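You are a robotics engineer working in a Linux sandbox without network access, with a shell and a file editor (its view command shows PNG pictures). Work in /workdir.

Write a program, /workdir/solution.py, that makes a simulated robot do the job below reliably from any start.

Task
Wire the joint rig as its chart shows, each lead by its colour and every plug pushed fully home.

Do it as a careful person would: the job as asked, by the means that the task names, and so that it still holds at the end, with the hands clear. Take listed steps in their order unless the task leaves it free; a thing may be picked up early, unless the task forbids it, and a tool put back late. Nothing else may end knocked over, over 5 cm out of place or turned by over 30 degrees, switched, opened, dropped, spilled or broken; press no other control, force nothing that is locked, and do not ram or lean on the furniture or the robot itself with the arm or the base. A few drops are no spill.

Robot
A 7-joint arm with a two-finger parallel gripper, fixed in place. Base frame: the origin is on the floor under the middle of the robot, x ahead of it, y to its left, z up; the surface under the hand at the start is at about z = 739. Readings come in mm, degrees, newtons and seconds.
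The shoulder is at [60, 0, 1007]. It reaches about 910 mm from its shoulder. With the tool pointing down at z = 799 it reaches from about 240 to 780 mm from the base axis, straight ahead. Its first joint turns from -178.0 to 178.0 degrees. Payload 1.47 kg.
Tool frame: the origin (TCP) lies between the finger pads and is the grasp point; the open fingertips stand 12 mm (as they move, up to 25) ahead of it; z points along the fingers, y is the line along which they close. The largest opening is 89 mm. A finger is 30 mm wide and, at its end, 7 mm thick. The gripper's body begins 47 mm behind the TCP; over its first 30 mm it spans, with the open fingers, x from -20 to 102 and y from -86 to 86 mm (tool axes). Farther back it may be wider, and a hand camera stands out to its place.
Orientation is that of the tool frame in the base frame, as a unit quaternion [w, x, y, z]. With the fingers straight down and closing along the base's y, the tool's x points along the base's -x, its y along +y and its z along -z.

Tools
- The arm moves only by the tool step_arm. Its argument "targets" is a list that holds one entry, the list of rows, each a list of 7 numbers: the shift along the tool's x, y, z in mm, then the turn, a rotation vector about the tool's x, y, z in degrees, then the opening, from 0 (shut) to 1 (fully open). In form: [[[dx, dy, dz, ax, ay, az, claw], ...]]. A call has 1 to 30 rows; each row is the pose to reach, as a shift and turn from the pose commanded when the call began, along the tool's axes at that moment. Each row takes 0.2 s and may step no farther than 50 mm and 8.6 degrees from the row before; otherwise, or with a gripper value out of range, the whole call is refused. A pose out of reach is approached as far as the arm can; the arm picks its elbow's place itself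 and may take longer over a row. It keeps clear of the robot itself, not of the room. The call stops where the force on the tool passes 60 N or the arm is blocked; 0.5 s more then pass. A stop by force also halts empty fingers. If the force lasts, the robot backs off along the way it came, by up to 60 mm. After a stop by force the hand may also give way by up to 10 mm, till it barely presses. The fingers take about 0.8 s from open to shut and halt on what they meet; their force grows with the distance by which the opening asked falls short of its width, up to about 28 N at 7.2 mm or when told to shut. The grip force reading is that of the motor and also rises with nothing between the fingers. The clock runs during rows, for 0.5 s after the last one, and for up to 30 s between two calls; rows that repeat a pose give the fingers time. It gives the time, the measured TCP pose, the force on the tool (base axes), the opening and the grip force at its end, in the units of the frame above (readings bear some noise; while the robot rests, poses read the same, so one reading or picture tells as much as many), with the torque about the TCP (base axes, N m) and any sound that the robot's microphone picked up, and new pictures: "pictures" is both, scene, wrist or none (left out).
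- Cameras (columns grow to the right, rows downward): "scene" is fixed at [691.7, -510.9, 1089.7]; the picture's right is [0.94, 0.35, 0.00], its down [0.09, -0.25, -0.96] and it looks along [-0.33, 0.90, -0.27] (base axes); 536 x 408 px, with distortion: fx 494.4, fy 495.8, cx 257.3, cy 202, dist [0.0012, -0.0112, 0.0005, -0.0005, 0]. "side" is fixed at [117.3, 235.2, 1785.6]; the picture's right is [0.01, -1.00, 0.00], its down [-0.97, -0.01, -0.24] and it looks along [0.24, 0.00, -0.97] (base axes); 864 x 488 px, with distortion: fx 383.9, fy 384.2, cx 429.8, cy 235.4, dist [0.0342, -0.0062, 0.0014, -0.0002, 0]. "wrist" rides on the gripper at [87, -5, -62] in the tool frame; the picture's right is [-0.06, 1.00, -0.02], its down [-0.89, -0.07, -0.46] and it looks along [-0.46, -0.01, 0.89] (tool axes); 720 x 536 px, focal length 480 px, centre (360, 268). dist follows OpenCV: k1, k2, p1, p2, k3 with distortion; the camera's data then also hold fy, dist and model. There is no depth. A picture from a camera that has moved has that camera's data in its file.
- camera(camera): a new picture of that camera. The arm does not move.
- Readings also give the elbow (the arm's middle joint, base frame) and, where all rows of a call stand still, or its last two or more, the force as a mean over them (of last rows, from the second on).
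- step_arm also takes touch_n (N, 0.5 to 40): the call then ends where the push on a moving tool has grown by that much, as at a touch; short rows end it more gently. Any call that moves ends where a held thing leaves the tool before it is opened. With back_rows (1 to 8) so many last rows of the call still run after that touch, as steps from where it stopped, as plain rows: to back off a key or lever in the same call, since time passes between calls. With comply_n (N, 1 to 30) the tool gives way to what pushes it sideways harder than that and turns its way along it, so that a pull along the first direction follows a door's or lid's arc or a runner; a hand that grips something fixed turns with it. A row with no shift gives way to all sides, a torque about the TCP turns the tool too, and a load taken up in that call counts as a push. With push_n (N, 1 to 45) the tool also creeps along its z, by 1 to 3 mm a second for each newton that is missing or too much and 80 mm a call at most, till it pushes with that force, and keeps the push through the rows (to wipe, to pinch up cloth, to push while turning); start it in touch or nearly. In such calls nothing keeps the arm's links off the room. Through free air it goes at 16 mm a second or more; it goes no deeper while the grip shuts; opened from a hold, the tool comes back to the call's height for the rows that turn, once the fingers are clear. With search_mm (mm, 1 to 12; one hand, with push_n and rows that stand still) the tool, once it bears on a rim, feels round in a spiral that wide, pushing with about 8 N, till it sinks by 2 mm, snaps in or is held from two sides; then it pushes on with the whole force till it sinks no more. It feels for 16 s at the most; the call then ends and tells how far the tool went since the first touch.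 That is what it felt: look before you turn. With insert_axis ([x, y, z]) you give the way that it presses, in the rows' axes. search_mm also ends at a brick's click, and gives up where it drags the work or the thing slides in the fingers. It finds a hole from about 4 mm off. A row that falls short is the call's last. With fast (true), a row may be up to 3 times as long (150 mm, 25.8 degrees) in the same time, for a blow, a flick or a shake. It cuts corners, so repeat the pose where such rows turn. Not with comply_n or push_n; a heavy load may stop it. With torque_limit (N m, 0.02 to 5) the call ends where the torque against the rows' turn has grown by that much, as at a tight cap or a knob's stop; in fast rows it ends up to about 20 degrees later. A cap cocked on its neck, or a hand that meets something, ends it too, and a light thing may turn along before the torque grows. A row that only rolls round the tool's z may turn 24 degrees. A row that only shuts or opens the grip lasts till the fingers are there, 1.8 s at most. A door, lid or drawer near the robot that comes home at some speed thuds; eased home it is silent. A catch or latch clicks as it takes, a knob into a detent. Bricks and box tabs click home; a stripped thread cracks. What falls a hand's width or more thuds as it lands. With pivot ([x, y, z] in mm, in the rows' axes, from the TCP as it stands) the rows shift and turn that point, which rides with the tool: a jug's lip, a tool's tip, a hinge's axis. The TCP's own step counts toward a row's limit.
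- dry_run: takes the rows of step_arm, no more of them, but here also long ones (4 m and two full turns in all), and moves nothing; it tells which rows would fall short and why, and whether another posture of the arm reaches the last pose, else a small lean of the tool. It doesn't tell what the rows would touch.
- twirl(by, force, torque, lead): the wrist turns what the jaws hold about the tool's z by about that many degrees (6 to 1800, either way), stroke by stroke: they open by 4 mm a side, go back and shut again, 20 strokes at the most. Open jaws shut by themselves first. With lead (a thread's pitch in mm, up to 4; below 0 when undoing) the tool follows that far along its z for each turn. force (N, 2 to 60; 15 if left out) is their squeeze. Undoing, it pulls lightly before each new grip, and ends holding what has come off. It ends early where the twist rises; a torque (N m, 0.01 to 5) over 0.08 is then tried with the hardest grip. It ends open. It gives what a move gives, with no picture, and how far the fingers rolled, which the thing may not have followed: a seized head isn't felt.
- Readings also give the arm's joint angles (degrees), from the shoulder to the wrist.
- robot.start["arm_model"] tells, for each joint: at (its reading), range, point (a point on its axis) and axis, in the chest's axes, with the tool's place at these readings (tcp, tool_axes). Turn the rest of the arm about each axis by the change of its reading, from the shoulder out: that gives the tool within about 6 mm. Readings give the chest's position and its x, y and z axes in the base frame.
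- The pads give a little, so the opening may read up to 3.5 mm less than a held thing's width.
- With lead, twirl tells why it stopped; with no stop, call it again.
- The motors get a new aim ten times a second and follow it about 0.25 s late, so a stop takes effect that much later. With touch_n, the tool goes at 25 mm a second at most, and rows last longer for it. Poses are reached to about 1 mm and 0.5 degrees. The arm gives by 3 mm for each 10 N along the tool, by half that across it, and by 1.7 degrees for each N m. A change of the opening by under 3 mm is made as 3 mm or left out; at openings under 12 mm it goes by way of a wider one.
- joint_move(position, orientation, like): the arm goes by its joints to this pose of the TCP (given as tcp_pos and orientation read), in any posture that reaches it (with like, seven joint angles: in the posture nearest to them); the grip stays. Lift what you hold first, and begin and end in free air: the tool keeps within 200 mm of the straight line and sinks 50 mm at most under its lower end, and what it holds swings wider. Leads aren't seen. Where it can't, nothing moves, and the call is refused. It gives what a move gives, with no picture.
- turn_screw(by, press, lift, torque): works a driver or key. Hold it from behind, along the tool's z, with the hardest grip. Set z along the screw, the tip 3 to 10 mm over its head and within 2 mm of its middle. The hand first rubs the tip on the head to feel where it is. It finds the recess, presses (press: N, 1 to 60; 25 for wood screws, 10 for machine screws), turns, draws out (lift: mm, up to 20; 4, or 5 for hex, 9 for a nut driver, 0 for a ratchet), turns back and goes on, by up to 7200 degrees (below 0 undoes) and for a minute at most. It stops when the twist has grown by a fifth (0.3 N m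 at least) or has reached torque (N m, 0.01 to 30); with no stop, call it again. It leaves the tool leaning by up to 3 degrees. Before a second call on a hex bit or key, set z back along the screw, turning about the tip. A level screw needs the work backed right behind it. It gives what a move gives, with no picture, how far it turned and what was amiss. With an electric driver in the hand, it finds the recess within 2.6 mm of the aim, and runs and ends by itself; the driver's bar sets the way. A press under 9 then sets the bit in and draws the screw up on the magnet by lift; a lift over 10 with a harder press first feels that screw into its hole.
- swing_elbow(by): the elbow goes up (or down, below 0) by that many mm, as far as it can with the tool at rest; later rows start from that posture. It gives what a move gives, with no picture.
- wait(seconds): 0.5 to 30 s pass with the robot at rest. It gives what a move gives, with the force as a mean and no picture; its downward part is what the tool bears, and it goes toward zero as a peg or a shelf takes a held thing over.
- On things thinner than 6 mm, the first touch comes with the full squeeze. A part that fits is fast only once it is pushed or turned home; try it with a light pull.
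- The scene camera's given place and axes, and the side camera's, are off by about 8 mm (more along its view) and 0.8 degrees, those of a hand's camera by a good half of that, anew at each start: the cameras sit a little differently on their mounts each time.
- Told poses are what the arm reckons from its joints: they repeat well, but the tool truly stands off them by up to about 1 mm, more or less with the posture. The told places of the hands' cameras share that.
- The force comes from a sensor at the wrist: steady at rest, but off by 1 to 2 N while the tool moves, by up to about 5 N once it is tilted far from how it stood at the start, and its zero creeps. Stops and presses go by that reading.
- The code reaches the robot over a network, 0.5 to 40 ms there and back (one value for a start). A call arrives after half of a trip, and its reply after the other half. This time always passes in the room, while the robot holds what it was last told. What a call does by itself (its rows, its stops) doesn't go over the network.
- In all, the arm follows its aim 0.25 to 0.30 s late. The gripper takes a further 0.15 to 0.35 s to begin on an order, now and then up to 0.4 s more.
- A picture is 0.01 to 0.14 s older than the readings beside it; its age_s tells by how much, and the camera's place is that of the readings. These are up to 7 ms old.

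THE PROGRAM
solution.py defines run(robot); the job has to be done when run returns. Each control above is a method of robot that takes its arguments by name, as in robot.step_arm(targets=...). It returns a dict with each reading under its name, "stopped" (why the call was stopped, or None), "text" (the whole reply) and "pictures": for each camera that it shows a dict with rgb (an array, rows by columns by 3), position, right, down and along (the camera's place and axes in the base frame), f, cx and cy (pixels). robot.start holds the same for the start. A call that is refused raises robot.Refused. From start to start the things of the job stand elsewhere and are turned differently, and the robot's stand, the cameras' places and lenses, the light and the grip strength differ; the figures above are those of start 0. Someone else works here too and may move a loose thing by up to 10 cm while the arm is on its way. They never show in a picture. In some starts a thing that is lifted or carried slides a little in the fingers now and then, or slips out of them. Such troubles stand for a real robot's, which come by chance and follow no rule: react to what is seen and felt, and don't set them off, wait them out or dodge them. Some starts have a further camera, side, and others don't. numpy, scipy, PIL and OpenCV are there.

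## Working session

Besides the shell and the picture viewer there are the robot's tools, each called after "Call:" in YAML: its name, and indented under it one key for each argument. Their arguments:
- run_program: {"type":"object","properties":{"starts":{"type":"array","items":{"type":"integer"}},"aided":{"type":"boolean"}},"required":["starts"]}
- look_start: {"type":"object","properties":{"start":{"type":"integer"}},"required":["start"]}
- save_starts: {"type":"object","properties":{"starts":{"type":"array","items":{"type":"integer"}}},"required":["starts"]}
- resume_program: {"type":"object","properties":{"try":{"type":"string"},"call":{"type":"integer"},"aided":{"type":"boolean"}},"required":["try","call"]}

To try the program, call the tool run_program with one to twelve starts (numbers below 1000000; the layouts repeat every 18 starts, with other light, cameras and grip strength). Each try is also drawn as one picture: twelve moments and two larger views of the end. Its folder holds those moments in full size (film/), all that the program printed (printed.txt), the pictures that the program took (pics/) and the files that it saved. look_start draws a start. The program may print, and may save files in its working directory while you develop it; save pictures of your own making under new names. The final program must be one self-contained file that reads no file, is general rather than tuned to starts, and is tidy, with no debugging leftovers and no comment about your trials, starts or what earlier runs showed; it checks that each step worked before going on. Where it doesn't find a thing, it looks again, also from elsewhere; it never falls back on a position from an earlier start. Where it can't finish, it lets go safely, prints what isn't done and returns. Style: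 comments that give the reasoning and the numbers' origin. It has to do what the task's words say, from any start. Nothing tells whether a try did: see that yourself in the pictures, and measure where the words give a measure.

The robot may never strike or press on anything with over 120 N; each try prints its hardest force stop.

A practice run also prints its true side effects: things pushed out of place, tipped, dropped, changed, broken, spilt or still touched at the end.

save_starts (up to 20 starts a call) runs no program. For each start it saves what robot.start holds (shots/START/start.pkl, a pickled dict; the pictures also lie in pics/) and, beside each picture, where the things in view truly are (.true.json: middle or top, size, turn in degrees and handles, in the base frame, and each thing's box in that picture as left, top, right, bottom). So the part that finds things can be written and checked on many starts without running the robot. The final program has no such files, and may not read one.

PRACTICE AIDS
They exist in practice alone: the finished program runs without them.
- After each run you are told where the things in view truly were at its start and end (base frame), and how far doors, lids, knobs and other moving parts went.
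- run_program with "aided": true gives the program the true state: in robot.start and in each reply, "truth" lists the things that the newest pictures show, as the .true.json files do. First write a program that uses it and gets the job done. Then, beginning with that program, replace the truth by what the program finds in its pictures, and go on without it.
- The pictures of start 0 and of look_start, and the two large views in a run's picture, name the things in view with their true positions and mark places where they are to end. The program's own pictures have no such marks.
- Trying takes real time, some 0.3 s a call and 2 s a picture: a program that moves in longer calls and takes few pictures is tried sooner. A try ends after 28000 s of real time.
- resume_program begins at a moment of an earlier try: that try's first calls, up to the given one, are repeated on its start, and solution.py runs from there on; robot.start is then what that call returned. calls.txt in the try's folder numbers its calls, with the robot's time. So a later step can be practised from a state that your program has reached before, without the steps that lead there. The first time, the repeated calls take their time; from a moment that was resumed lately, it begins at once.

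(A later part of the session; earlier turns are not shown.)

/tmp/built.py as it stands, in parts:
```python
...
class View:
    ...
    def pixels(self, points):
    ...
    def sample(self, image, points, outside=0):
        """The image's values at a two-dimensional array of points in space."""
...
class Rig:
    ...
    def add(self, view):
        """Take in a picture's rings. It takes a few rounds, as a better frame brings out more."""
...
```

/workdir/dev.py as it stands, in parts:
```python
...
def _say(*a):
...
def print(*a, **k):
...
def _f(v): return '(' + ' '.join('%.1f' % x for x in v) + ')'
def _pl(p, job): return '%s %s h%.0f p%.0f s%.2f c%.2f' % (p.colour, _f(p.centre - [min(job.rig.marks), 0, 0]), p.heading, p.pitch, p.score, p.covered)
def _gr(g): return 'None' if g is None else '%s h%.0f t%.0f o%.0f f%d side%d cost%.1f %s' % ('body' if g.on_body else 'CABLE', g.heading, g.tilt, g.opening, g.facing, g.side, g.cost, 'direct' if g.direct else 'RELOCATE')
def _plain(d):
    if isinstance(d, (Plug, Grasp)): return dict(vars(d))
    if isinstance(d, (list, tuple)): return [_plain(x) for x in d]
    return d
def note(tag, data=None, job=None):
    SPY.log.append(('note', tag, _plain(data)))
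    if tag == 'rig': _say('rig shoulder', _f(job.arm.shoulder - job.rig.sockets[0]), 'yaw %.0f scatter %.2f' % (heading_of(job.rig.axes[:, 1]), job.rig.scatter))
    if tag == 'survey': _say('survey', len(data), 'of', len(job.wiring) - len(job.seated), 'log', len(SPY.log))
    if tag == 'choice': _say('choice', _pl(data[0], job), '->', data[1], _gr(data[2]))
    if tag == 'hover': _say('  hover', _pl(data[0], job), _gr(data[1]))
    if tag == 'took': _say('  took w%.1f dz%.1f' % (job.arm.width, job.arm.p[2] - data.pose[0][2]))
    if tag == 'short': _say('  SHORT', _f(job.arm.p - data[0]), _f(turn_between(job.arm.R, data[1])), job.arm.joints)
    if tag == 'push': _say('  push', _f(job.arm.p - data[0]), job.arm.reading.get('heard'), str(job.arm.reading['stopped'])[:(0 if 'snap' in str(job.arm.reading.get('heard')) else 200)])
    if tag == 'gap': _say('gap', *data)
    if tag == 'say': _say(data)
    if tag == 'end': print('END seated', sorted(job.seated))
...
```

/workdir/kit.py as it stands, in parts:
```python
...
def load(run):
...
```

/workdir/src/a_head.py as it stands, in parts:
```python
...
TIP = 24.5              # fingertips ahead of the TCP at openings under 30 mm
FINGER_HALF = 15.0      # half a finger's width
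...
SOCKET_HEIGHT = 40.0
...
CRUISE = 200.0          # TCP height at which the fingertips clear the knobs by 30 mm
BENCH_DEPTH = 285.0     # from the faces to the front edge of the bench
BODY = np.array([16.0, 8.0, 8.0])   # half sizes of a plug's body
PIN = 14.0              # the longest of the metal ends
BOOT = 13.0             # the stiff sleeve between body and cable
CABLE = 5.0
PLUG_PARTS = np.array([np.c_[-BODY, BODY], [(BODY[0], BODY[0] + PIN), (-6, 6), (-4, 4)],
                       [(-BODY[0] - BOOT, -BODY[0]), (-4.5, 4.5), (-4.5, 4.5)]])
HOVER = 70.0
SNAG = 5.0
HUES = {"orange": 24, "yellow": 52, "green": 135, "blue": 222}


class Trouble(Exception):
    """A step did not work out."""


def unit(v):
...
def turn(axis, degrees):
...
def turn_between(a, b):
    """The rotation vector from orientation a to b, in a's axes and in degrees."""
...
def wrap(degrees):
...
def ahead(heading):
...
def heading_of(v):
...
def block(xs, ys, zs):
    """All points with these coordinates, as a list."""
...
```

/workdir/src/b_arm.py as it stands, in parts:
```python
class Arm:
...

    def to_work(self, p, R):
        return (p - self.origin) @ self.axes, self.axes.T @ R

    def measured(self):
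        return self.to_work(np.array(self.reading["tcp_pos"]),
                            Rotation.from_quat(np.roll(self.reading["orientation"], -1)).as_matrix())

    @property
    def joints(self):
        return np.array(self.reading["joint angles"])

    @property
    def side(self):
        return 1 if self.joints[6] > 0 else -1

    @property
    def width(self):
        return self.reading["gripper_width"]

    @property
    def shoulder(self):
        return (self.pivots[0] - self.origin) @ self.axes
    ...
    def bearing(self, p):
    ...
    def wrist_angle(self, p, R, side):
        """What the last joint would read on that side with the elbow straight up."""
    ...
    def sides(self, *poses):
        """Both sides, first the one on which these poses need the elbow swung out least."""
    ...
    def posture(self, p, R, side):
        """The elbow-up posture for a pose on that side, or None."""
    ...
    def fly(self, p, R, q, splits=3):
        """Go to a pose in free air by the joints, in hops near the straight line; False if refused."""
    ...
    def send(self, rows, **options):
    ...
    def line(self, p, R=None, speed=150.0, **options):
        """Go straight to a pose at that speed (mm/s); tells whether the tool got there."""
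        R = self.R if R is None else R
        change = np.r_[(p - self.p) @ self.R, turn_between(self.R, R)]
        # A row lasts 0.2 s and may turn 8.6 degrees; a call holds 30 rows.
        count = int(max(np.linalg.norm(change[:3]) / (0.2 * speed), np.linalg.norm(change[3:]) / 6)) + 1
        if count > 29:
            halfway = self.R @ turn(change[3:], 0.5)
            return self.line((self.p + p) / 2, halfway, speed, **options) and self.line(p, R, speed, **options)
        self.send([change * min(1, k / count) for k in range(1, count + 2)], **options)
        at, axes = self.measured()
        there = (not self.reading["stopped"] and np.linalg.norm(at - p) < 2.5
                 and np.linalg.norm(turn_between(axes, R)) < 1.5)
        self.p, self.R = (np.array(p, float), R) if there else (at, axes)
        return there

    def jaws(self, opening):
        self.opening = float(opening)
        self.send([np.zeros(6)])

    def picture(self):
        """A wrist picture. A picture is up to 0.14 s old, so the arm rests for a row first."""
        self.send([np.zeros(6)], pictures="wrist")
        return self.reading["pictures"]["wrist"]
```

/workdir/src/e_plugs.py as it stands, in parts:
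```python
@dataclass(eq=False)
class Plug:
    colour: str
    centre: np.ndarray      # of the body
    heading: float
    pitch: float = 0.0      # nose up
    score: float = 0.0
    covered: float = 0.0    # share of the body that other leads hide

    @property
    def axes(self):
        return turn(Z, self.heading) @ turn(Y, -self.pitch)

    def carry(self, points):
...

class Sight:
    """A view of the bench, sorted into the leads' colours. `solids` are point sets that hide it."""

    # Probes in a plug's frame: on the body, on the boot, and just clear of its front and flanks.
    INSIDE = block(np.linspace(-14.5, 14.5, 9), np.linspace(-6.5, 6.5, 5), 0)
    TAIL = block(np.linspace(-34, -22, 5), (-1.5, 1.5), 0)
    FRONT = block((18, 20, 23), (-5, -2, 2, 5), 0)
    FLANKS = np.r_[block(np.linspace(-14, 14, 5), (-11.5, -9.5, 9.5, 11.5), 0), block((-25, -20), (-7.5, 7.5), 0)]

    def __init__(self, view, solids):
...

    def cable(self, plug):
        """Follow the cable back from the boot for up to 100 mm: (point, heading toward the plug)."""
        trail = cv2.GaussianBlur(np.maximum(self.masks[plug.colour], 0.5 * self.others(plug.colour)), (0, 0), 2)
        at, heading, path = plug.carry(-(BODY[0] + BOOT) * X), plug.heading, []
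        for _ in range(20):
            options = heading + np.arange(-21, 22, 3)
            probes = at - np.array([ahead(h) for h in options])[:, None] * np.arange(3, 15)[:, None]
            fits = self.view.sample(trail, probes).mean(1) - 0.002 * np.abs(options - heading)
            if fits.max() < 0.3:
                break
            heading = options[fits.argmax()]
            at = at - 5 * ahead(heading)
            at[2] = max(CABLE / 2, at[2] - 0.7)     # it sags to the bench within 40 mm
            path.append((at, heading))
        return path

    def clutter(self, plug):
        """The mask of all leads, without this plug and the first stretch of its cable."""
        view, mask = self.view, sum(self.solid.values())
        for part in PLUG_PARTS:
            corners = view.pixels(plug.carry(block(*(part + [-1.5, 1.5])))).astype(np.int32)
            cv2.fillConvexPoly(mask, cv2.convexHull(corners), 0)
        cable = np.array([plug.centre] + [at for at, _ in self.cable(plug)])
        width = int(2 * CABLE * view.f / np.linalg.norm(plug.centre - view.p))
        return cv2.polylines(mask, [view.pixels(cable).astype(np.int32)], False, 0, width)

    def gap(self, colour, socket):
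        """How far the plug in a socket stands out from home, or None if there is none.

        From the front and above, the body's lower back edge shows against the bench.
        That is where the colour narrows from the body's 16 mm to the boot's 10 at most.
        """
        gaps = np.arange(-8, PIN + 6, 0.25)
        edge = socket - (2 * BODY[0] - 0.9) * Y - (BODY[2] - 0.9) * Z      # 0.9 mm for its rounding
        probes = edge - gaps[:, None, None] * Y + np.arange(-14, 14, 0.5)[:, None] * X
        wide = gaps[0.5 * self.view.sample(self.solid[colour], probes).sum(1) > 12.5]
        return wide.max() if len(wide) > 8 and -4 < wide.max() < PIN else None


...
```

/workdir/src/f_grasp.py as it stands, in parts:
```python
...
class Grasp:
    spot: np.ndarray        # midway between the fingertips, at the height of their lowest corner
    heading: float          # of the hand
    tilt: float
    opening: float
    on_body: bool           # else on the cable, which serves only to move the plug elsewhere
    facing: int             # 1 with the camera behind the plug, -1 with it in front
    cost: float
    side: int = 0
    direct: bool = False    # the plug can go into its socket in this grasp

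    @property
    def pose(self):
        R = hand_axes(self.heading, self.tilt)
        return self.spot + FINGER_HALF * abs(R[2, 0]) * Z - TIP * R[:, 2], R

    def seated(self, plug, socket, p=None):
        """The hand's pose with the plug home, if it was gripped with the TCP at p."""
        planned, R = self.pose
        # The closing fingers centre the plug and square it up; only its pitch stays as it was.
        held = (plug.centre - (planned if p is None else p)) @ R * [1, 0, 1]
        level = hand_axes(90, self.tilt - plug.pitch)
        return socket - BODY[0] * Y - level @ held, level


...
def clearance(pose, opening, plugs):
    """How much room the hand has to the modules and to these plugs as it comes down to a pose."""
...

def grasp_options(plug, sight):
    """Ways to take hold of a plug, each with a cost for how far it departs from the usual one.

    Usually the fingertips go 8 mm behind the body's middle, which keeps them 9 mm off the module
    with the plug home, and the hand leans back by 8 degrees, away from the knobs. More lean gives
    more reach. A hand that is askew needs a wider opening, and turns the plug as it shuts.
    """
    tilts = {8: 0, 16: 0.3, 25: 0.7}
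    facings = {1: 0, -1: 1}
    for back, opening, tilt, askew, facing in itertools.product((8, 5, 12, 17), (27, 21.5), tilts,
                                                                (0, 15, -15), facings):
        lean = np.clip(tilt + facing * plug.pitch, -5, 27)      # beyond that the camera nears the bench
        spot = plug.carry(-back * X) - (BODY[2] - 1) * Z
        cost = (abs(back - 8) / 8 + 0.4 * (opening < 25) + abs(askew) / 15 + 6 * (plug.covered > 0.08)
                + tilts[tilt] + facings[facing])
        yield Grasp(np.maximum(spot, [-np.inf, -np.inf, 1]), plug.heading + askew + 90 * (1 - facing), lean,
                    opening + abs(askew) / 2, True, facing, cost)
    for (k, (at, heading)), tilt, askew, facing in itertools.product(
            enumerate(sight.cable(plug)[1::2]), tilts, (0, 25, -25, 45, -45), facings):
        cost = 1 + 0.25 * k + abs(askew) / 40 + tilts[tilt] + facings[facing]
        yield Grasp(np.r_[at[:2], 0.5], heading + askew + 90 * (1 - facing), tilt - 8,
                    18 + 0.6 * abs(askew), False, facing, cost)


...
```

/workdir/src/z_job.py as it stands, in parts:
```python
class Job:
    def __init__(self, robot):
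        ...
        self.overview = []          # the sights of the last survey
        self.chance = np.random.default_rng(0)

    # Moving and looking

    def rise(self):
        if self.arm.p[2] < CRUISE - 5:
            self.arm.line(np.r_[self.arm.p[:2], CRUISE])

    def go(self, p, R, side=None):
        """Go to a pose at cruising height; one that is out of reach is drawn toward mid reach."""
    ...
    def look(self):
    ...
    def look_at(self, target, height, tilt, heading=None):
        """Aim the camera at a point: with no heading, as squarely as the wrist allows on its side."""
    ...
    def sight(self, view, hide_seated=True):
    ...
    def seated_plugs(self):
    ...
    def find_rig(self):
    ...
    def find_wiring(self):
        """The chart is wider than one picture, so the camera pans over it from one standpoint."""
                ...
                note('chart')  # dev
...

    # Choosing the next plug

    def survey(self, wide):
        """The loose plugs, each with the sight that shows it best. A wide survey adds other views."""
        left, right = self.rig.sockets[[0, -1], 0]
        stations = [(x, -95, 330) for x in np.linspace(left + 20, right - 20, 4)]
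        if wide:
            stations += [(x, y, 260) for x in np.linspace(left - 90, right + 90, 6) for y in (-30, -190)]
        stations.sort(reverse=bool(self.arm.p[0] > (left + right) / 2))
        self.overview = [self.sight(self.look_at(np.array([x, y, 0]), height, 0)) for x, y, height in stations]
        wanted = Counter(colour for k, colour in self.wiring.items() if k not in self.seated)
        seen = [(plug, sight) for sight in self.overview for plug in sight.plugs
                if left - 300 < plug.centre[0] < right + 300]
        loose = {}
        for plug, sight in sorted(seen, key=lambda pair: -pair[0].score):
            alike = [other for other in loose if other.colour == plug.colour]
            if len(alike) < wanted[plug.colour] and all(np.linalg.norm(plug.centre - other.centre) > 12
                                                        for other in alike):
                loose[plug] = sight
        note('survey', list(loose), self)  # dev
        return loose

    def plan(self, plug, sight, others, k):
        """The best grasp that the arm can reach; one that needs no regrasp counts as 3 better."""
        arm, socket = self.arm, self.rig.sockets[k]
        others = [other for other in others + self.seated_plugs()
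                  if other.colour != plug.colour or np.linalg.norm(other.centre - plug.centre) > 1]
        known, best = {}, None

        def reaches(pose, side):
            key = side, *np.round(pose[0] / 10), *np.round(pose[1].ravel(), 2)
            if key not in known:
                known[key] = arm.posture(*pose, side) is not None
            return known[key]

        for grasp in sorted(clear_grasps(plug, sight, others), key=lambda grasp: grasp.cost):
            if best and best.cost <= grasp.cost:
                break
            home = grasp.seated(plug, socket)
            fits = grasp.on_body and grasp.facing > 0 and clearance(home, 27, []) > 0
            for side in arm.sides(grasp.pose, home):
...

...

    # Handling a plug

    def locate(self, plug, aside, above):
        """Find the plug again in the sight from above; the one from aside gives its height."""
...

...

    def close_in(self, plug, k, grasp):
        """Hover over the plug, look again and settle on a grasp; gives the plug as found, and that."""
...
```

View /workdir/v/a.png

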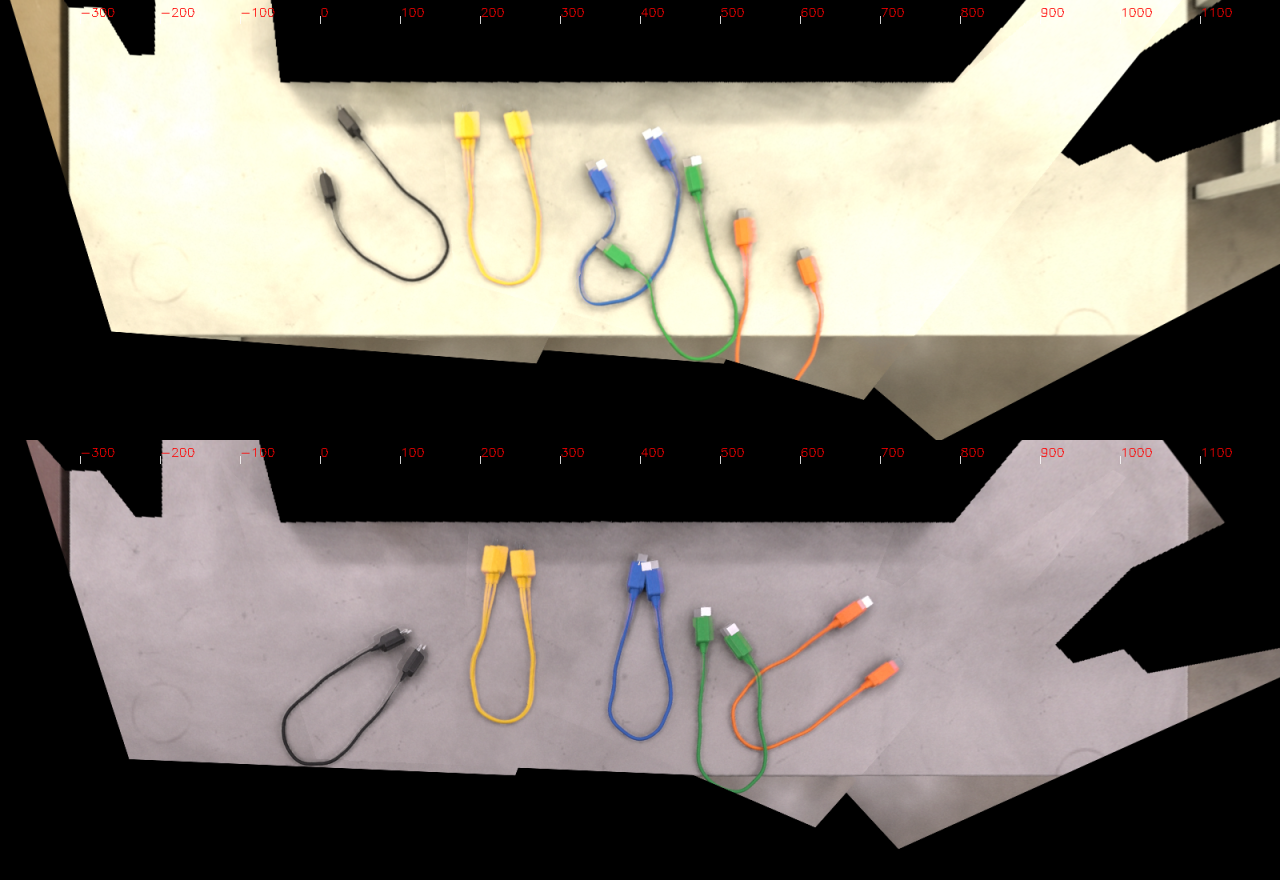

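```bash
cd /workdir && python3 - <<'E'
from kit import *
for run in ('014_start3','014_start8'):
  log=[x for x in load(run) if x[0]!='note']
  for i,x in enumerate(log):
    k='out of reach, approached as far as the arm can'
    if k in x[2]: print(i,x[2][k][:150],x[2]['joint angles'])
  print([x[2]['stops so far'] for x in log if 'stops so far' in x[2]][-1])
  print([(i,x[1],log[i-1][2]['joint angles']) for i,x in enumerate(log) if 'refused' in x[2]])
E
```

```text
172 row 4 (row 4: the arm is stretched; short by 0.0 mm and 0.0 degrees) [89.6, 66.3, -5.2, 46.2, -4.0, 54.3, -137.7]
226 row 4 (row 4: the arm is stretched; short by 0.0 mm and 0.0 degrees) [88.3, 76.0, 0.2, 27.2, -10.9, 67.1, -135.8]
229 row 4 (row 4: the arm is stretched; short by 0.0 mm and 0.0 degrees) [86.3, 72.7, 3.5, 32.8, -11.2, 64.2, -136.4]
259 row 4 (row 4: the arm is stretched; short by 0.0 mm and 0.0 degrees) [86.7, 75.6, 3.5, 27.7, -11.8, 66.7, -136.1]
262 row 4 (row 4: the arm is stretched; short by 0.0 mm and 0.0 degrees) [88.1, 76.1, 2.1, 27.0, -13.9, 67.5, -135.2]
291 row 4 (row 4: the arm is stretched; short by 0.0 mm and 0.0 degrees) [88.8, 76.0, -4.6, 27.1, -4.2, 66.5, -137.9]
294 row 4 (row 4: the arm is stretched; short by 0.0 mm and 0.0 degrees) [90.3, 75.6, -5.5, 27.5, -6.6, 67.6, -135.3]
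347 row 4 (row 4: the arm is stretched; short by 0.0 mm and 0.0 degrees) [87.5, 76.1, 1.9, 27.0, -11.8, 66.8, -136.0]
350 row 4 (row 4: the arm is stretched; short by 0.0 mm and 0.0 degrees) [87.9, 76.6, 3.0, 26.0, -14.9, 67.9, -135.2]
455 row 1 (row 1: the arm can't take that pose from this posture; short by 0.0 mm and 4.0 degrees) [40.8, 7.3, -7.2, 117.7, 10.4, 52.7, 145.5]
3, the hardest at 96 N
[]
4, the hardest at 97 N
[(269, {'position': [370.4655021220641, 372.6319353684819, 941.544085207332], 'like': [134.99999998911898, 39.88860578748976, -97.19531693110424, 121.3471333551151, 46.38937976648795, 63.59183596201159, 151.7627194474286], 'orientation': [0.06431610708881405, -0.3862162755112472, 0.9197668517274326, 0.027006765125935906]}, [115.0, 20.1, -79.5, 113.4, 28.7, 74.2, 163.4])]
```

```bash
cd /workdir && cp -r src old/src_v1 && python3 - <<'E'
import re
s=open('src/e_plugs.py').read()
a=s.index('    def cable(self, plug):'); b=s.index('    def gap(self')
s=s[:a]+'''    def cable(self, plug):
        """Follow the cable back from the boot in 5 mm stretches, also under other leads."""
        view, own = self.view, self.masks[plug.colour]
        trail = cv2.GaussianBlur(np.maximum(own, 0.5 * self.others(plug.colour)), (0, 0), 1.5)
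        at, heading, path = plug.carry(-(BODY[0] + BOOT) * X), plug.heading, []
        for along in np.arange(PIN + 2 * BODY[0] + BOOT + 5, LEAD, 5):
            options = heading + np.arange(-24, 25, 3)
            probes = at - np.array([ahead(h) for h in options])[:, None] * np.arange(3, 15)[:, None]
            fits = view.sample(trail, probes).mean(1) - 0.002 * np.abs(options - heading)
            if fits.max() < 0.25 or sum(bool(stretch.under) for stretch in path[-9:]) == 9:
                break
            heading = options[fits.argmax()]
            at = at - 5 * ahead(heading)
            at[2] = max(CABLE / 2, at[2] - 1)       # it sags by about 1 in 5
            patch = (at + block(range(5), range(-3, 4), 0) @ turn(Z, heading).T).reshape(5, 7, 3)
            hidden = view.sample(own, patch).max(1) < 0.5
            covers = {colour: view.sample(mask, patch)[hidden].sum() for colour, mask in self.masks.items()}
            path.append(Stretch(at, heading, along, max(covers, key=covers.get) if max(covers.values()) > 7 else None))
        while path and path[-1].under:      # it never came out again, so that was another lead
            path.pop()
        return path

    def clutter(self, plug, colours):
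        """The mask of these leads, without that plug."""
        mask = sum((self.solid[colour] for colour in colours), np.zeros_like(self.seen))
        for part in PLUG_PARTS:
            corners = self.view.pixels(plug.carry(block(*(part + [-1.5, 1.5])))).astype(np.int32)
            cv2.fillConvexPoly(mask, cv2.convexHull(corners), 0)
        return mask

'''+s[b:]
s=s.replace('''class Sight:
''','''@dataclass
class Stretch:
    """A short piece of a plug's cable."""
    at: np.ndarray
    heading: float          # toward the plug
    along: float            # the way from the plug's tip
    under: str | None       # the colour of a lead that lies over it


class Sight:
''',1)
open('src/e_plugs.py','w').write(s)

s=open('src/a_head.py').read()
a=s.index('CABLE = 5.0'); b=s.index('class Trouble')
s=s[:a]+'''CABLE = 5.0
LEAD = 430.0            # from the tip of one plug to the boot of the other
PLUG_PARTS = np.array([np.c_[-BODY, BODY], [(BODY[0], BODY[0] + PIN), (-6, 6), (-4, 4)],
                       [(-BODY[0] - BOOT, -BODY[0]), (-4.5, 4.5), (-4.5, 4.5)]])
HUES = {"orange": 24, "yellow": 52, "green": 135, "blue": 222}

HOVER = 70.0            # from this far over a grasp, the plug is in the middle of the picture
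SNAG = 5.0              # N; a lead drags with under 1 N, and the sensor is off by up to 2 N in motion


'''+s[b:]
open('src/a_head.py','w').write(s)

s=open('src/f_grasp.py').read()
s=s.replace('''    on_body: bool           # else on the cable, which serves only to move the plug elsewhere
''','''    along: float            # the way from the plug's tip
''').replace('''    @property
    def pose(self):''','''    @property
    def on_body(self):
        """Otherwise it is on the cable, which serves only to move the plug elsewhere."""
        return self.along < PIN + 2 * BODY[0] + BOOT

    @property
    def pose(self):''')
a=s.index('def grasp_options')
s=s[:a]+'''def grasp_options(plug, cable, buried):
    """Ways to take hold of a plug, each with a cost for how far it departs from the usual one.

    Usually the fingertips go 8 mm behind the body's middle, which keeps them 9 mm off the module
    with the plug home, and the hand leans back by 8 degrees, away from the knobs. More lean gives
    more reach. A hand that is askew needs a wider opening, and turns the plug as it shuts.
    A lead whose end is `buried` that far has to be taken beyond there and drawn out.
    """
    tilts = {8: 0, 16: 0.3, 25: 0.7}
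    facings = {1: 0, -1: 1}
    for back, opening, tilt, askew, facing in itertools.product((8, 5, 12, 17), (27, 21.5), tilts,
                                                                (0, 15, -15), facings):
        lean = np.clip(tilt + facing * plug.pitch, -5, 27)      # beyond that the camera nears the bench
        spot = plug.carry(-back * X) - (BODY[2] - 1) * Z
        cost = (abs(back - 8) / 8 + 0.4 * (opening < 25) + abs(askew) / 15 + 14 * (buried > 0)
                + tilts[tilt] + facings[facing])
        yield Grasp(np.maximum(spot, [-np.inf, -np.inf, 1]), plug.heading + askew + 90 * (1 - facing), lean,
                    opening + abs(askew) / 2, PIN + BODY[0] + back, facing, cost)
    free = [stretch for stretch in cable if buried + 25 < stretch.along < 0.75 * LEAD]
    for (k, stretch), tilt, askew, facing in itertools.product(enumerate(free[1:22:2]), tilts,
                                                               (0, 25, -25, 45, -45), facings):
        cost = 1 + 0.25 * k + abs(askew) / 40 + tilts[tilt] + facings[facing]
        yield Grasp(np.r_[stretch.at[:2], 0.5], stretch.heading + askew + 90 * (1 - facing), tilt - 8,
                    18 + 0.6 * abs(askew), stretch.along, facing, cost)


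def clear_grasps(plug, sight, loose, seated, buried):
    """The grasps that the hand has room for. Tight ones and cables under the fingers cost more."""
    others = [other for other in loose + seated if np.linalg.norm(other.centre - plug.centre) < 230 + buried]
    cable = sight.cable(plug)
    lying, hanging = sight.clutter(plug, sight.solid), sight.clutter(plug, {other.colour for other in seated})
    for grasp in grasp_options(plug, cable, buried):
        room = clearance(grasp.pose, grasp.opening, others)
        if room < 0.7:
            continue
        across = grasp.opening / 2 + 8
        swept = grasp.spot * [1, 1, 0] + block(np.arange(-FINGER_HALF, FINGER_HALF + 1, 2),
                                               np.arange(-across, across + 1, 2), 0) @ turn(Z, grasp.heading).T
        for stretch in cable:
            if abs(stretch.along - grasp.along) < 45:
                swept = swept[np.linalg.norm((swept - stretch.at)[:, :2], axis=1) > CABLE]
        # A seated plug's cable comes down to the bench between 50 and 200 mm from the modules.
        heights = np.interp(swept[:, 1:2], (-200, -50), (CABLE / 2, SOCKET_HEIGHT))
        area = 4 * sum(sight.view.sample(mask, (swept + height * Z)[None]).sum()
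                       for mask, height in ((lying, CABLE / 2), (hanging, heights), (hanging, heights / 2)))
        # On the body the fingers can stay above a cable; on the cable they would pinch both.
        cables = area / (2 * FINGER_HALF * CABLE) * (1 if grasp.on_body else 3)
        yield replace(grasp, cost=grasp.cost + max(0, 3.5 - room) / 3 + cables)


'''
open('src/f_grasp.py','w').write(s)

s=open('src/b_arm.py').read()
a=s.index('        at, axes = self.measured()\n        there'); b=s.index('    def jaws')
s=s[:a]+'''        at, axes = self.measured()
        there = (not self.reading["stopped"] and np.linalg.norm(at - p) < 2.5
                 and np.linalg.norm(turn_between(axes, R)) < 1.5)
        # A load bends the arm but leaves its aim; a stop or the end of its reach does not.
        aimed = there or not (self.reading["stopped"] or "out of reach" in self.reading["text"])
        self.p, self.R = (np.array(p, float), R) if aimed else (at, axes)
        return there

    def creep(self, p, R=None, force=SNAG, speed=25.0):
        """Go straight to a pose, but stop where something resists with that force."""
        return self.line(p, R, speed, touch_n=force)

'''+s[b:]
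s=s.replace('''    @property
    def shoulder(self):''','''    @property
    def force(self):
        return np.array(self.reading["contact_force"]) @ self.axes

    @property
    def shoulder(self):''')
open('src/b_arm.py','w').write(s)

s=open('src/z_job.py').read()
a=s.index('    # Choosing the next plug')
head=s[:a]
head=head.replace('''    def rise(self):
        if self.arm.p[2] < CRUISE - 5:
            self.arm.line(np.r_[self.arm.p[:2], CRUISE])
''','''    def rise(self, height=CRUISE):
        """Go straight up. If a cable hangs on the fingers, give way to its pull till it drops off."""
        arm, rest = self.arm, self.arm.force
        for _ in range(8):
            if arm.p[2] > height - 5 or arm.creep(np.r_[arm.p[:2], height]) or not arm.reading["stopped"]:
                return
            note('say', 'hooked %s %s' % (arm.p.round(), (arm.force - rest).round(1)))  # dev
            eased = arm.p + 30 * unit(arm.force - rest - 0.1 * Z)
            arm.creep(np.clip(eased, [-np.inf, -np.inf, SOCKET_HEIGHT + TIP], [np.inf, -60, np.inf]))
        raise Trouble("a cable is caught on the hand")
''')
head='''@dataclass
class Errand:
    """A plug's next journey: into its socket, or out of another lead's way."""
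    plug: Plug
    socket: int
    aim: float              # the x at which it ends
    parks: bool
    cost: float
    buried: float = 0.0     # how much of the lead has to be drawn out from under another first
    grasp: Grasp = None


'''+head
tail='''    # Choosing the next plug

    def survey(self, wide):
        """The loose plugs, each with the sight that shows it best. A wide survey adds other views."""
        left, right = self.rig.sockets[[0, -1], 0]
        stations = [(x, -105, 340) for x in np.linspace(left + 20, right, 4)]
        if wide:
            stations += [(x, y, 260) for x in np.linspace(left - 90, right + 120, 6) for y in (-30, -190)]
        stations.sort(reverse=bool(self.arm.p[0] > (left + right) / 2))
        self.overview = [self.sight(self.look_at(np.array([x, y, 0]), height, 0)) for x, y, height in stations]
        wanted = Counter(colour for k, colour in self.wiring.items() if k not in self.seated)
        seen = {plug: sight for sight in self.overview for plug in sight.plugs
                if left - 300 < plug.centre[0] < right + 300}
        loose = {}
        while seen:
            best = max(seen, key=lambda plug: plug.score)
            same = {plug: seen.pop(plug) for plug in list(seen)
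                    if plug.colour == best.colour and np.linalg.norm(plug.centre - best.centre) < 12}
            if wanted[best.colour]:
                wanted[best.colour] -= 1
                plug = max(same, key=lambda plug: plug.score + len(same[plug].cable(plug)) / 200)
                loose[plug] = same[plug]
        note('survey', list(loose), self)  # dev
        return loose

    def homes(self, colour):
        return sorted(k for k in self.wiring if self.wiring[k] == colour)

    def assign(self, loose):
        """Each loose plug's socket. A lead whose ends pass each other gets a twist, so left goes left."""
        sockets = {}
        for plug in loose:
            free = [k for k in self.homes(plug.colour) if k not in self.seated]
            sockets[plug] = min(free, key=lambda k: abs(self.rig.sockets[k, 0] - plug.centre[0]))
            for mate in loose:
                if mate.colour == plug.colour and mate is not plug:
                    rightward = np.cross(ahead(plug.heading) + ahead(mate.heading) + Y, Z)
                    sockets[plug] = free[int((plug.centre - mate.centre) @ rightward > 0)]
        return sockets

    def errands(self, loose):
        """What could be done next, each with a cost for how it would hinder the leads that are left.

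        A wired lead is a closed loop, and no plug under it can be carried out over it. So no lead
        should be laid across a loose one; where two have to change places, one is parked first.
        """
        xs, sockets = self.rig.sockets[:, 0], self.assign(loose)
        ends = {plug.colour: np.array([end.centre[0] for end in [*loose, *self.seated_plugs()]
                                       if end.colour == plug.colour]) for plug in loose}

        def bars(k, plug):
            """Would a cable from socket k bar the plug's way? A lead spreads 90 mm beyond its ends."""
            way = np.sign(sockets[plug] - k)
            return (self.wiring[k] != plug.colour and way * (plug.centre[0] - xs[k]) < 30
                    and max(way * (ends[plug.colour] - xs[k])) > -90)

        # Leads whose sockets alternate have to cross in any case.
        clashes = {(plug.colour, other.colour) for plug, other in itertools.product(loose, loose)
                   if bars(sockets[plug], other)
                   and np.ptp(np.searchsorted(self.homes(plug.colour), self.homes(other.colour))) == 0}
        for plug, k in sockets.items():
            twin, = set(self.homes(plug.colour)) - {k}
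            mate = [x for x in ends[plug.colour] if x != plug.centre[0]]
            blocked = any(plug.colour == upper for upper, _ in clashes)
            aims = {xs[k]: 15 * blocked + (5 if twin in self.seated else 2) * sum(bars(k, other) for other in loose)}
            for way, edge in ((1, max(self.wiring)), (-1, min(self.wiring))):
                # The ends of a parked lead lie 110 and 190 mm beyond the last socket in use.
                slot = xs[edge] + 150 * way + 40 * np.sign(k - twin)
                outermost = max(ends, key=lambda colour: max(way * ends[colour]))
                if (blocked and plug.colour == outermost and any(outermost == lower for _, lower in clashes)
                        and twin not in self.seated and way * (slot - plug.centre[0]) > 25):
                    aims[slot] = 4 + abs(slot - plug.centre[0]) / 100
            for aim, cost in aims.items():
                # The end that moves away from the other goes first.
                cost += np.clip(np.sign(k - twin) * (mate[0] - aim) / 20 + 1.5, 0, 6) if mate else 3
                yield Errand(plug, k, aim, aim != xs[k], cost + 1.5 * self.tries[plug.colour])

    def buried(self, plug, sight, aim):
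        """How far from its tip a lead last passes under one that it would be carried over."""
        low, high = sorted((plug.centre[0], aim))
        swept = block(np.arange(low - 10, high + 10, 2), np.arange(plug.centre[1] - 40, 0, 3), CABLE / 2)
        crossed = {colour for colour, other in itertools.product(sight.solid, self.overview)
                   if other.view.sample(other.solid[colour], swept[:30000, None]).sum() > 10}
        return max((stretch.along for stretch in sight.cable(plug) if stretch.under in crossed),
                   default=(PIN + 2 * BODY[0]) * (plug.covered > 0.08))

    def plan(self, errand, sight, others):
        """The best grasp that the arm can reach; one that needs no regrasp counts as 3 better."""
        arm, plug, socket = self.arm, errand.plug, self.rig.sockets[errand.socket]
        known, best = {}, None

        def reaches(p, R, side):
            key = side, *np.round(p / 10), *np.round(R.ravel(), 2)
            if key not in known:
                known[key] = arm.posture(p, R, side) is not None
            return known[key]

        # What has failed costs more, so that the next try is a different one.
        grasps = [replace(grasp, cost=grasp.cost + 3 * sum(
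            np.linalg.norm(grasp.spot - failed.spot) < 12 and grasp.on_body == failed.on_body
            for failed in self.failed)) for grasp in clear_grasps(plug, sight, others, self.seated_plugs(), errand.buried)]
        for grasp in sorted(grasps, key=lambda grasp: grasp.cost):
            if best and best.cost <= grasp.cost:
                break
            home, level = grasp.seated(plug, socket)
            fits = not errand.parks and grasp.on_body and grasp.facing > 0 and clearance((home, level), 27, []) > 0
            for side in arm.sides(grasp.pose, (np.r_[errand.aim, home[1:]], level)):
                # The arm gives under the push, so its aim has to reach 15 mm farther.
                direct = fits and reaches(home + 15 * Y, level, side)
                cost = grasp.cost + 3 * (not direct and not errand.parks)
                if (best is None or cost < best.cost) and reaches(*grasp.pose, side):
                    best = replace(grasp, cost=cost, side=side, direct=direct)
        return best

    def choose(self, loose):
        """The cheapest errand, with its grasp."""
        best = None
        for errand in sorted(self.errands(loose), key=lambda errand: errand.cost):
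            if best is None or errand.cost < best.cost:
                errand.buried = self.buried(errand.plug, loose[errand.plug], errand.aim)
                errand.grasp = self.plan(errand, loose[errand.plug], [plug for plug in loose if plug is not errand.plug])
                if errand.grasp:
                    errand.cost += errand.grasp.cost + errand.buried / 30
                    best = errand if best is None or errand.cost < best.cost else best
        return best

'''
a=s.index('    # Handling a plug'); b=s.index('    def close_in')
tail+=s[a:b]+'''    def close_in(self, errand):
        """Hover over the grasp and look again, as the lead may have been moved meanwhile."""
        arm = self.arm
        for _ in range(3):
            grasp, (p, R) = errand.grasp, errand.grasp.pose
            if grasp.on_body:
                # Step aside the way that eases the wrist.
                step = 100 * R[:, 1] * np.sign(R[:, 1] @ ahead(arm.bearing(p) - 90 * grasp.side))
                self.go(np.r_[(p + step)[:2], CRUISE], R, grasp.side)
                arm.opening = 45
                aside = self.sight(self.look())
            self.go(np.r_[p[:2], CRUISE], R, grasp.side)
            arm.opening = 45
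            self.move(p + HOVER * Z, R)
            above = self.sight(self.look())
            if not grasp.on_body:
                return self.centre_on_cable(errand, above)
            errand.plug, others = self.locate(errand.plug, aside, above)
            errand.grasp = grasp = self.plan(errand, above, others)
            note('hover', errand, self)  # dev
            if grasp is None:
                raise Trouble("there is no room for the fingers")
            if (grasp.side == arm.side and np.linalg.norm((grasp.pose[0] - p)[:2]) < 25
                    and np.linalg.norm(turn_between(R, grasp.pose[1])) < 20):
                return
        raise Trouble("no grasp held up to a closer look")

    @staticmethod
    def centre_on_cable(errand, sight):
        grasp = errand.grasp
        across = np.arange(-10, 10.1, 0.5)[:, None] * ahead(grasp.heading + 90)
        found = sight.view.sample(sight.masks[errand.plug.colour], (grasp.spot + across + CABLE / 2 * Z)[None])[0]
        if found.sum() < 4:
            raise Trouble("the cable is no longer where it was")
        grasp.spot = grasp.spot + found @ across / found.sum()

    def move(self, p, R, **options):
        """Go straight to a pose in free air; if the arm's own choice of elbow falls short, set it."""
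        arm = self.arm
        if arm.line(p, R, **options):
            return
        if arm.reading["stopped"]:
            raise Trouble("the lead slipped out" if arm.width < 1.5 else "something held the hand back")
        note('short', (p, R), self)  # dev
        q = arm.posture(p, R, arm.side)
        if q is None or not arm.fly(p, R, q):
            raise Trouble("a pose is out of reach")

    def lower(self, p, R):
        """Go down to a pose, or till the fingers just touch something."""
        if not self.arm.creep(p, R, force=3, speed=20):
            self.arm.line(self.arm.p + 0.8 * Z, R)

    def take(self, grasp):
        arm, (p, R) = self.arm, grasp.pose
        arm.opening = grasp.opening
        self.move(p + (HOVER - 15) * Z, R)
        self.lower(p, R)
        # Fingers that stand on a cable still get the upper half of a body.
        if arm.p[2] - p[2] > (CABLE + 2.5 if grasp.on_body else 3):
            raise Trouble("something is under the fingers")
        arm.jaws(0)
        if grasp.on_body and arm.width > 2 * BODY[1] + 0.8 and arm.p[2] - p[2] < CABLE - 1:
            arm.jaws(grasp.opening)     # a cable came between: shut above it
            arm.line(p + (CABLE + 0.5) * Z)
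            arm.jaws(0)
        note('took', grasp, self)  # dev
        if not (abs(arm.width - 2 * BODY[1]) < 0.8 if grasp.on_body else 1.5 < arm.width < 12):
            raise Trouble(f"the fingers shut to {arm.width:.1f} mm")

    def carry(self, p, R, stand):
        """Take what is held to a pose; `stand` is the TCP's height when that rests on the bench.

        If the lead snags, go back the same way, which undoes whatever it was wound round.
        """
        arm = self.arm
        low, high = sorted((arm.p[0], p[0]))
        crossing = any(low - 30 < self.rig.sockets[k, 0] < high + 30 for k in self.seated)
        height = max(arm.p[2], stand + (SOCKET_HEIGHT + BODY[2] + 7 if crossing else SOCKET_HEIGHT - BODY[2]))
        # The more the hand is turned from square, the farther it sticks out toward the modules.
        askew = max(abs(wrap(heading_of(-axes[:, 0]) - 90)) for axes in (arm.R, R))
        lane = -55 - 0.7 * min(askew, 100)
        way = [(arm.p, arm.R), (np.r_[arm.p[:2], height], arm.R), (np.r_[arm.p[0], min(arm.p[1], lane), height], arm.R),
               (np.r_[p[0], min(p[1], lane), height], R), (p, R)]
        for done, (at, axes) in enumerate(way):
            try:
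                if np.linalg.norm(at - arm.p) > 0.5 or np.linalg.norm(turn_between(arm.R, axes)) > 0.5:
                    self.move(at, axes, speed=25, touch_n=self.patience)
            except Trouble:
                all(arm.width > 1.5 and arm.creep(*pose, force=2 * SNAG) for pose in way[done - 1::-1])
                raise

    def draw_out(self, errand):
        """Draw the held lead back and up till its buried end has come out, or the lead is taut."""
        grasp = errand.grasp
        out = self.arm.p + (errand.buried + 20) * unit(Z - grasp.facing * ahead(grasp.heading))
        out[1] = np.clip(out[1], -BENCH_DEPTH, -90)
        self.arm.creep(out)
        note('say', '  drawn out %s' % (self.arm.p - out).round())  # dev

    def set_down(self, errand, stand):
        """Lay the held plug on a clear patch near its aim, pointing at the rig if the wrist allows."""
        arm, grasp = self.arm, errand.grasp
        reach = grasp.along - PIN - BODY[0]     # from the fingers to the body's middle
        corner = np.array([errand.aim - 300, -BENCH_DEPTH, 0])
        grid = corner + np.stack(np.meshgrid(np.arange(0, 600, 4), np.arange(0, BENCH_DEPTH - 20, 4), 0,
                                             indexing="ij"), -1)[:, :, 0]
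        taken = sum(sight.view.sample(sight.clutter(errand.plug, sight.solid), grid) for sight in self.overview) > 0.3
        room = np.minimum(4 * ndimage.distance_transform_edt(np.pad(~taken, 1))[1:-1, 1:-1], 26)
        spots, options = grid[::3, ::3].reshape(-1, 3), []
        for heading in range(-90, 270, 15):
            plugs = spots + reach * ahead(heading)
            clear = np.min([ndimage.map_coordinates(room, (spots + step * ahead(heading) - corner).T[:2] / 4, order=0)
                            for step in (-15, 15, reach, reach + 25)], axis=0)
            costs = np.linalg.norm(plugs - [errand.aim, -120, 0], axis=1) / 10 + abs(wrap(heading - 90)) / 12 - clear
            costs[(spots[:, 1] > -100) | (plugs[:, 1] > -70)] += 99
            options += [(costs[index], heading, *spots[index]) for index in np.argsort(costs)[:60:20]]
        for _, heading, *spot in sorted(options):
            p, R = replace(grasp, spot=np.array(spot), heading=heading + 90 * (1 - grasp.facing)).pose
            p[2] = stand
            swing = arm.wrist_angle(p, R, arm.side) - arm.wrist_angle(arm.p, arm.R, arm.side)
            if abs(swing) < 150 and arm.posture(p + 40 * Z, R, arm.side) is not None:
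                # Come down backward, so that a dangling plug is laid out straight.
                self.carry(p + (15 + reach / 2) * Z + reach / 3 * ahead(heading), R, stand)
                note('say', '  set down %s h%d' % ((p - self.rig.sockets[0] * X).round(), heading))  # dev
                return self.lower(p, R)
        raise Trouble("there is nowhere to lay the plug")

    def snapped(self):
        return "snap" in str(self.arm.reading.get("heard"))

    def press(self, force):
        """Push straight in with up to that force, then ease off; tells whether the plug snapped home."""
        arm = self.arm
        # At 5 mm/s the late stop adds 10 N at most, and one call then covers 28 mm.
        arm.creep(arm.p + 28 * Y, force=force, speed=5)
        home = self.snapped()
        note('press', force, self)  # dev
        arm.line(np.r_[arm.p[0], arm.measured()[0][1] - (not home), arm.p[2]], speed=25)
        return home

    def press_by_boot(self, k, R):
        """Push on the back of a plug that stands in its socket; unlike a grip, that can't slip."""
        spot = self.rig.sockets[k] - (2 * BODY[0] + PIN + FINGER_HALF - 3) * Y - (BODY[2] + 2) * Z
        self.arm.jaws(26)
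        self.lower(spot + FINGER_HALF * abs(R[2, 0]) * Z - TIP * R[:, 2], R)
        self.arm.jaws(10)       # between the widths of boot and body
        return self.press(40)

    def push(self, k, home, level):
        """Push the held plug home, feeling for the hole if it meets the rim; tells whether it went in."""
        arm, before = self.arm, home - (PIN + 4) * Y
        for search in (4, 9):
            if self.press(20):
                return True
            # The shortest pin is 10 mm long, and a pin in its hole can't be moved aside.
            pushed = arm.p
            entered = pushed[1] > home[1] - 9.5 and not arm.creep(pushed + 5 * Z, speed=5)
            arm.line(pushed, speed=25)
            if not entered:
                arm.send(np.zeros((4, 6)), push_n=20, search_mm=search, insert_axis=(Y @ arm.R).tolist())
                arm.p, arm.R = arm.measured()
                note('press', -search, self)  # dev
                entered = arm.p[1] > pushed[1] + 3.5
            if self.snapped() or entered and (self.press(30) or self.press_by_boot(k, level)):
                return True
            if entered:
                raise Trouble("the plug went in, but did not snap home")
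            arm.line(np.r_[arm.p[0], before[1], arm.p[2]], speed=25)
            arm.p, arm.R = arm.measured()       # a search leaves the arm's aim off by some mm
            arm.line(before, level, speed=25)
        return False

    def deliver(self, errand):
        """Take the held plug into its socket, or if that is not its errand or fails, lay it down."""
        arm, plug, grasp = self.arm, errand.plug, errand.grasp
        stand = arm.p[2] - (plug.centre[2] - BODY[2]) * grasp.on_body
        if grasp.direct:
            home, level = grasp.seated(plug, self.rig.sockets[errand.socket], arm.measured()[0])
            self.home = home  # dev
            self.carry(home - (PIN + 4) * Y, level, stand)
            if self.push(errand.socket, home, level):
                self.seated.add(errand.socket)
                self.tries[plug.colour] = 0
                return
            print(f"The {plug.colour} plug did not go in; it is laid down and taken anew.")
        elif errand.buried and not grasp.on_body:
            self.draw_out(errand)
        self.set_down(errand, stand)

    def let_go(self, height=CRUISE):
        self.arm.jaws(max(self.arm.opening, 18, min(self.arm.width + 10, 30)))
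        self.rise(height)

    def inspect(self, sockets):
        """Look at these sockets from nearly above, and keep as seated those whose plug is home."""
        for k in sorted(sockets, reverse=self.arm.side > 0):
            socket = self.rig.sockets[k]
            gap = self.sight(self.look_at(socket + 25 * Y, CRUISE, 0), hide_seated=False).gap(self.wiring[k], socket)
            note('gap', (k, gap), self)  # dev

    def run(self):
        self.find_rig()
        self.find_wiring()
        for _ in range(30):
            if len(self.seated) == len(self.wiring):
                self.inspect(self.wiring)
                break
            errand = self.choose(self.survey(False)) or self.choose(self.survey(True))
            if errand is None:
                break
            note('choice', errand, self)  # dev
            self.tries[errand.plug.colour] += not errand.parks
            if self.tries[errand.plug.colour] > 5: break  # dev
            try:
                self.close_in(errand)
                self.take(errand.grasp)
                self.deliver(errand)
                self.let_go()
            except Trouble as trouble:
                print(f"Trouble with the {errand.plug.colour} lead: {trouble}.")
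                self.failed += filter(None, [errand.grasp])
                self.let_go(300)


def run(robot):
    job = Job(robot)
    job.run()
    note('end', None, job)  # dev
'''
head=head.replace("        self.chance = np.random.default_rng(0)\n","        self.failed = []            # the grasps that did not work out\n        self.patience = SNAG\n")
open('src/z_job.py','w').write(head+tail)

s=open('dev.py').read()
s=s.replace("    if isinstance(d, (Plug, Grasp)): return dict(vars(d))","    if isinstance(d, Errand): return [_plain(d.plug), d.socket, _plain(d.grasp), d.aim, d.parks, d.buried]\n    if isinstance(d, (Plug, Grasp)): return dict(vars(d))")
s=s.replace("_say('choice', _pl(data[0], job), '->', data[1], _gr(data[2]))","_say('choice', _pl(data.plug, job), '->', data.socket, 'PARK' * bool(data.parks), 'BURIED%d' % data.buried if data.buried else '', 'total%.1f' % data.cost, _gr(data.grasp))")
s=s.replace("_say('  hover', _pl(data[0], job), _gr(data[1]))","_say('  hover', _pl(data.plug, job), _gr(data.grasp))")
s=s.replace("'body' if g.on_body else 'CABLE'","'body%d' % g.along if g.on_body else 'CABLE%d' % g.along")
a=s.index("    if tag == 'push'"); b=s.index("    if tag == 'gap'")
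s=s[:a]+"    if tag == 'press': _say('  press', data, _f(job.arm.measured()[0] - job.home), 'F', _f(job.arm.force), job.arm.reading.get('heard'), 'w%.1f' % job.arm.width, 'stopped' if job.arm.reading['stopped'] else '')\n"+s[b:]
open('dev.py','w').write(s)
E
sh mk.sh; cat t10.py | head -40
```

```text
built
from kit import *
import time
G=build(*sorted(glob.glob('src/*.py'))); G['note']=lambda *a:None; globals().update(G)
class Rb: pass
for run in DATA[:6]:
    log=load(run); rb=Rb(); rb.start=log[0][2]; job=Job(rb); r=job.rig
    r.mount,r.origin,r.axes,r.marks=notes(log,'rig')[0]; job.arm.set_frame(r.origin,r.axes)
    job.wiring={7: 'orange', 8: 'orange', 1: 'yellow', 3: 'yellow', 9: 'green', 10: 'green', 5: 'blue', 6: 'blue', 0: 'black', 2: 'black'}
    it=iter([s for s in shots(log) if s[3]=='survey'])
    def look_at(*a):
        i,p,rep,_=next(it); job.arm.reading=rep; job.arm.p,job.arm.R=job.arm.measured(); v=View(p); r.place(v); return v
    job.look_at=look_at; t=time.time()
    loose=job.survey(False); t1=time.time(); ch=job.choose(loose); print(run,len(loose),'%.1f %.1f'%(t1-t,time.time()-t1),ch[0].colour,ch[1])
    for c in set(job.wiring.values()):
        ps=sorted([p for p in loose if p.colour==c],key=lambda p:p.centre[0]); ks=sorted(k for k in job.wiring if job.wiring[k]==c)
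        for p,k in zip(ps,ks):
            t=time.time(); g=job.plan(p,loose[p],list(loose),k)
            if g is None or g.cost>0.2: print('  ',c,k,(p.centre-r.sockets[0]).round(),round(p.heading),g and (g.on_body,round(g.heading),g.tilt,g.opening,g.facing,round(float(g.cost),1),g.side,g.direct),len(loose[p].cable(p)),'%.1fs'%(time.time()-t))
```

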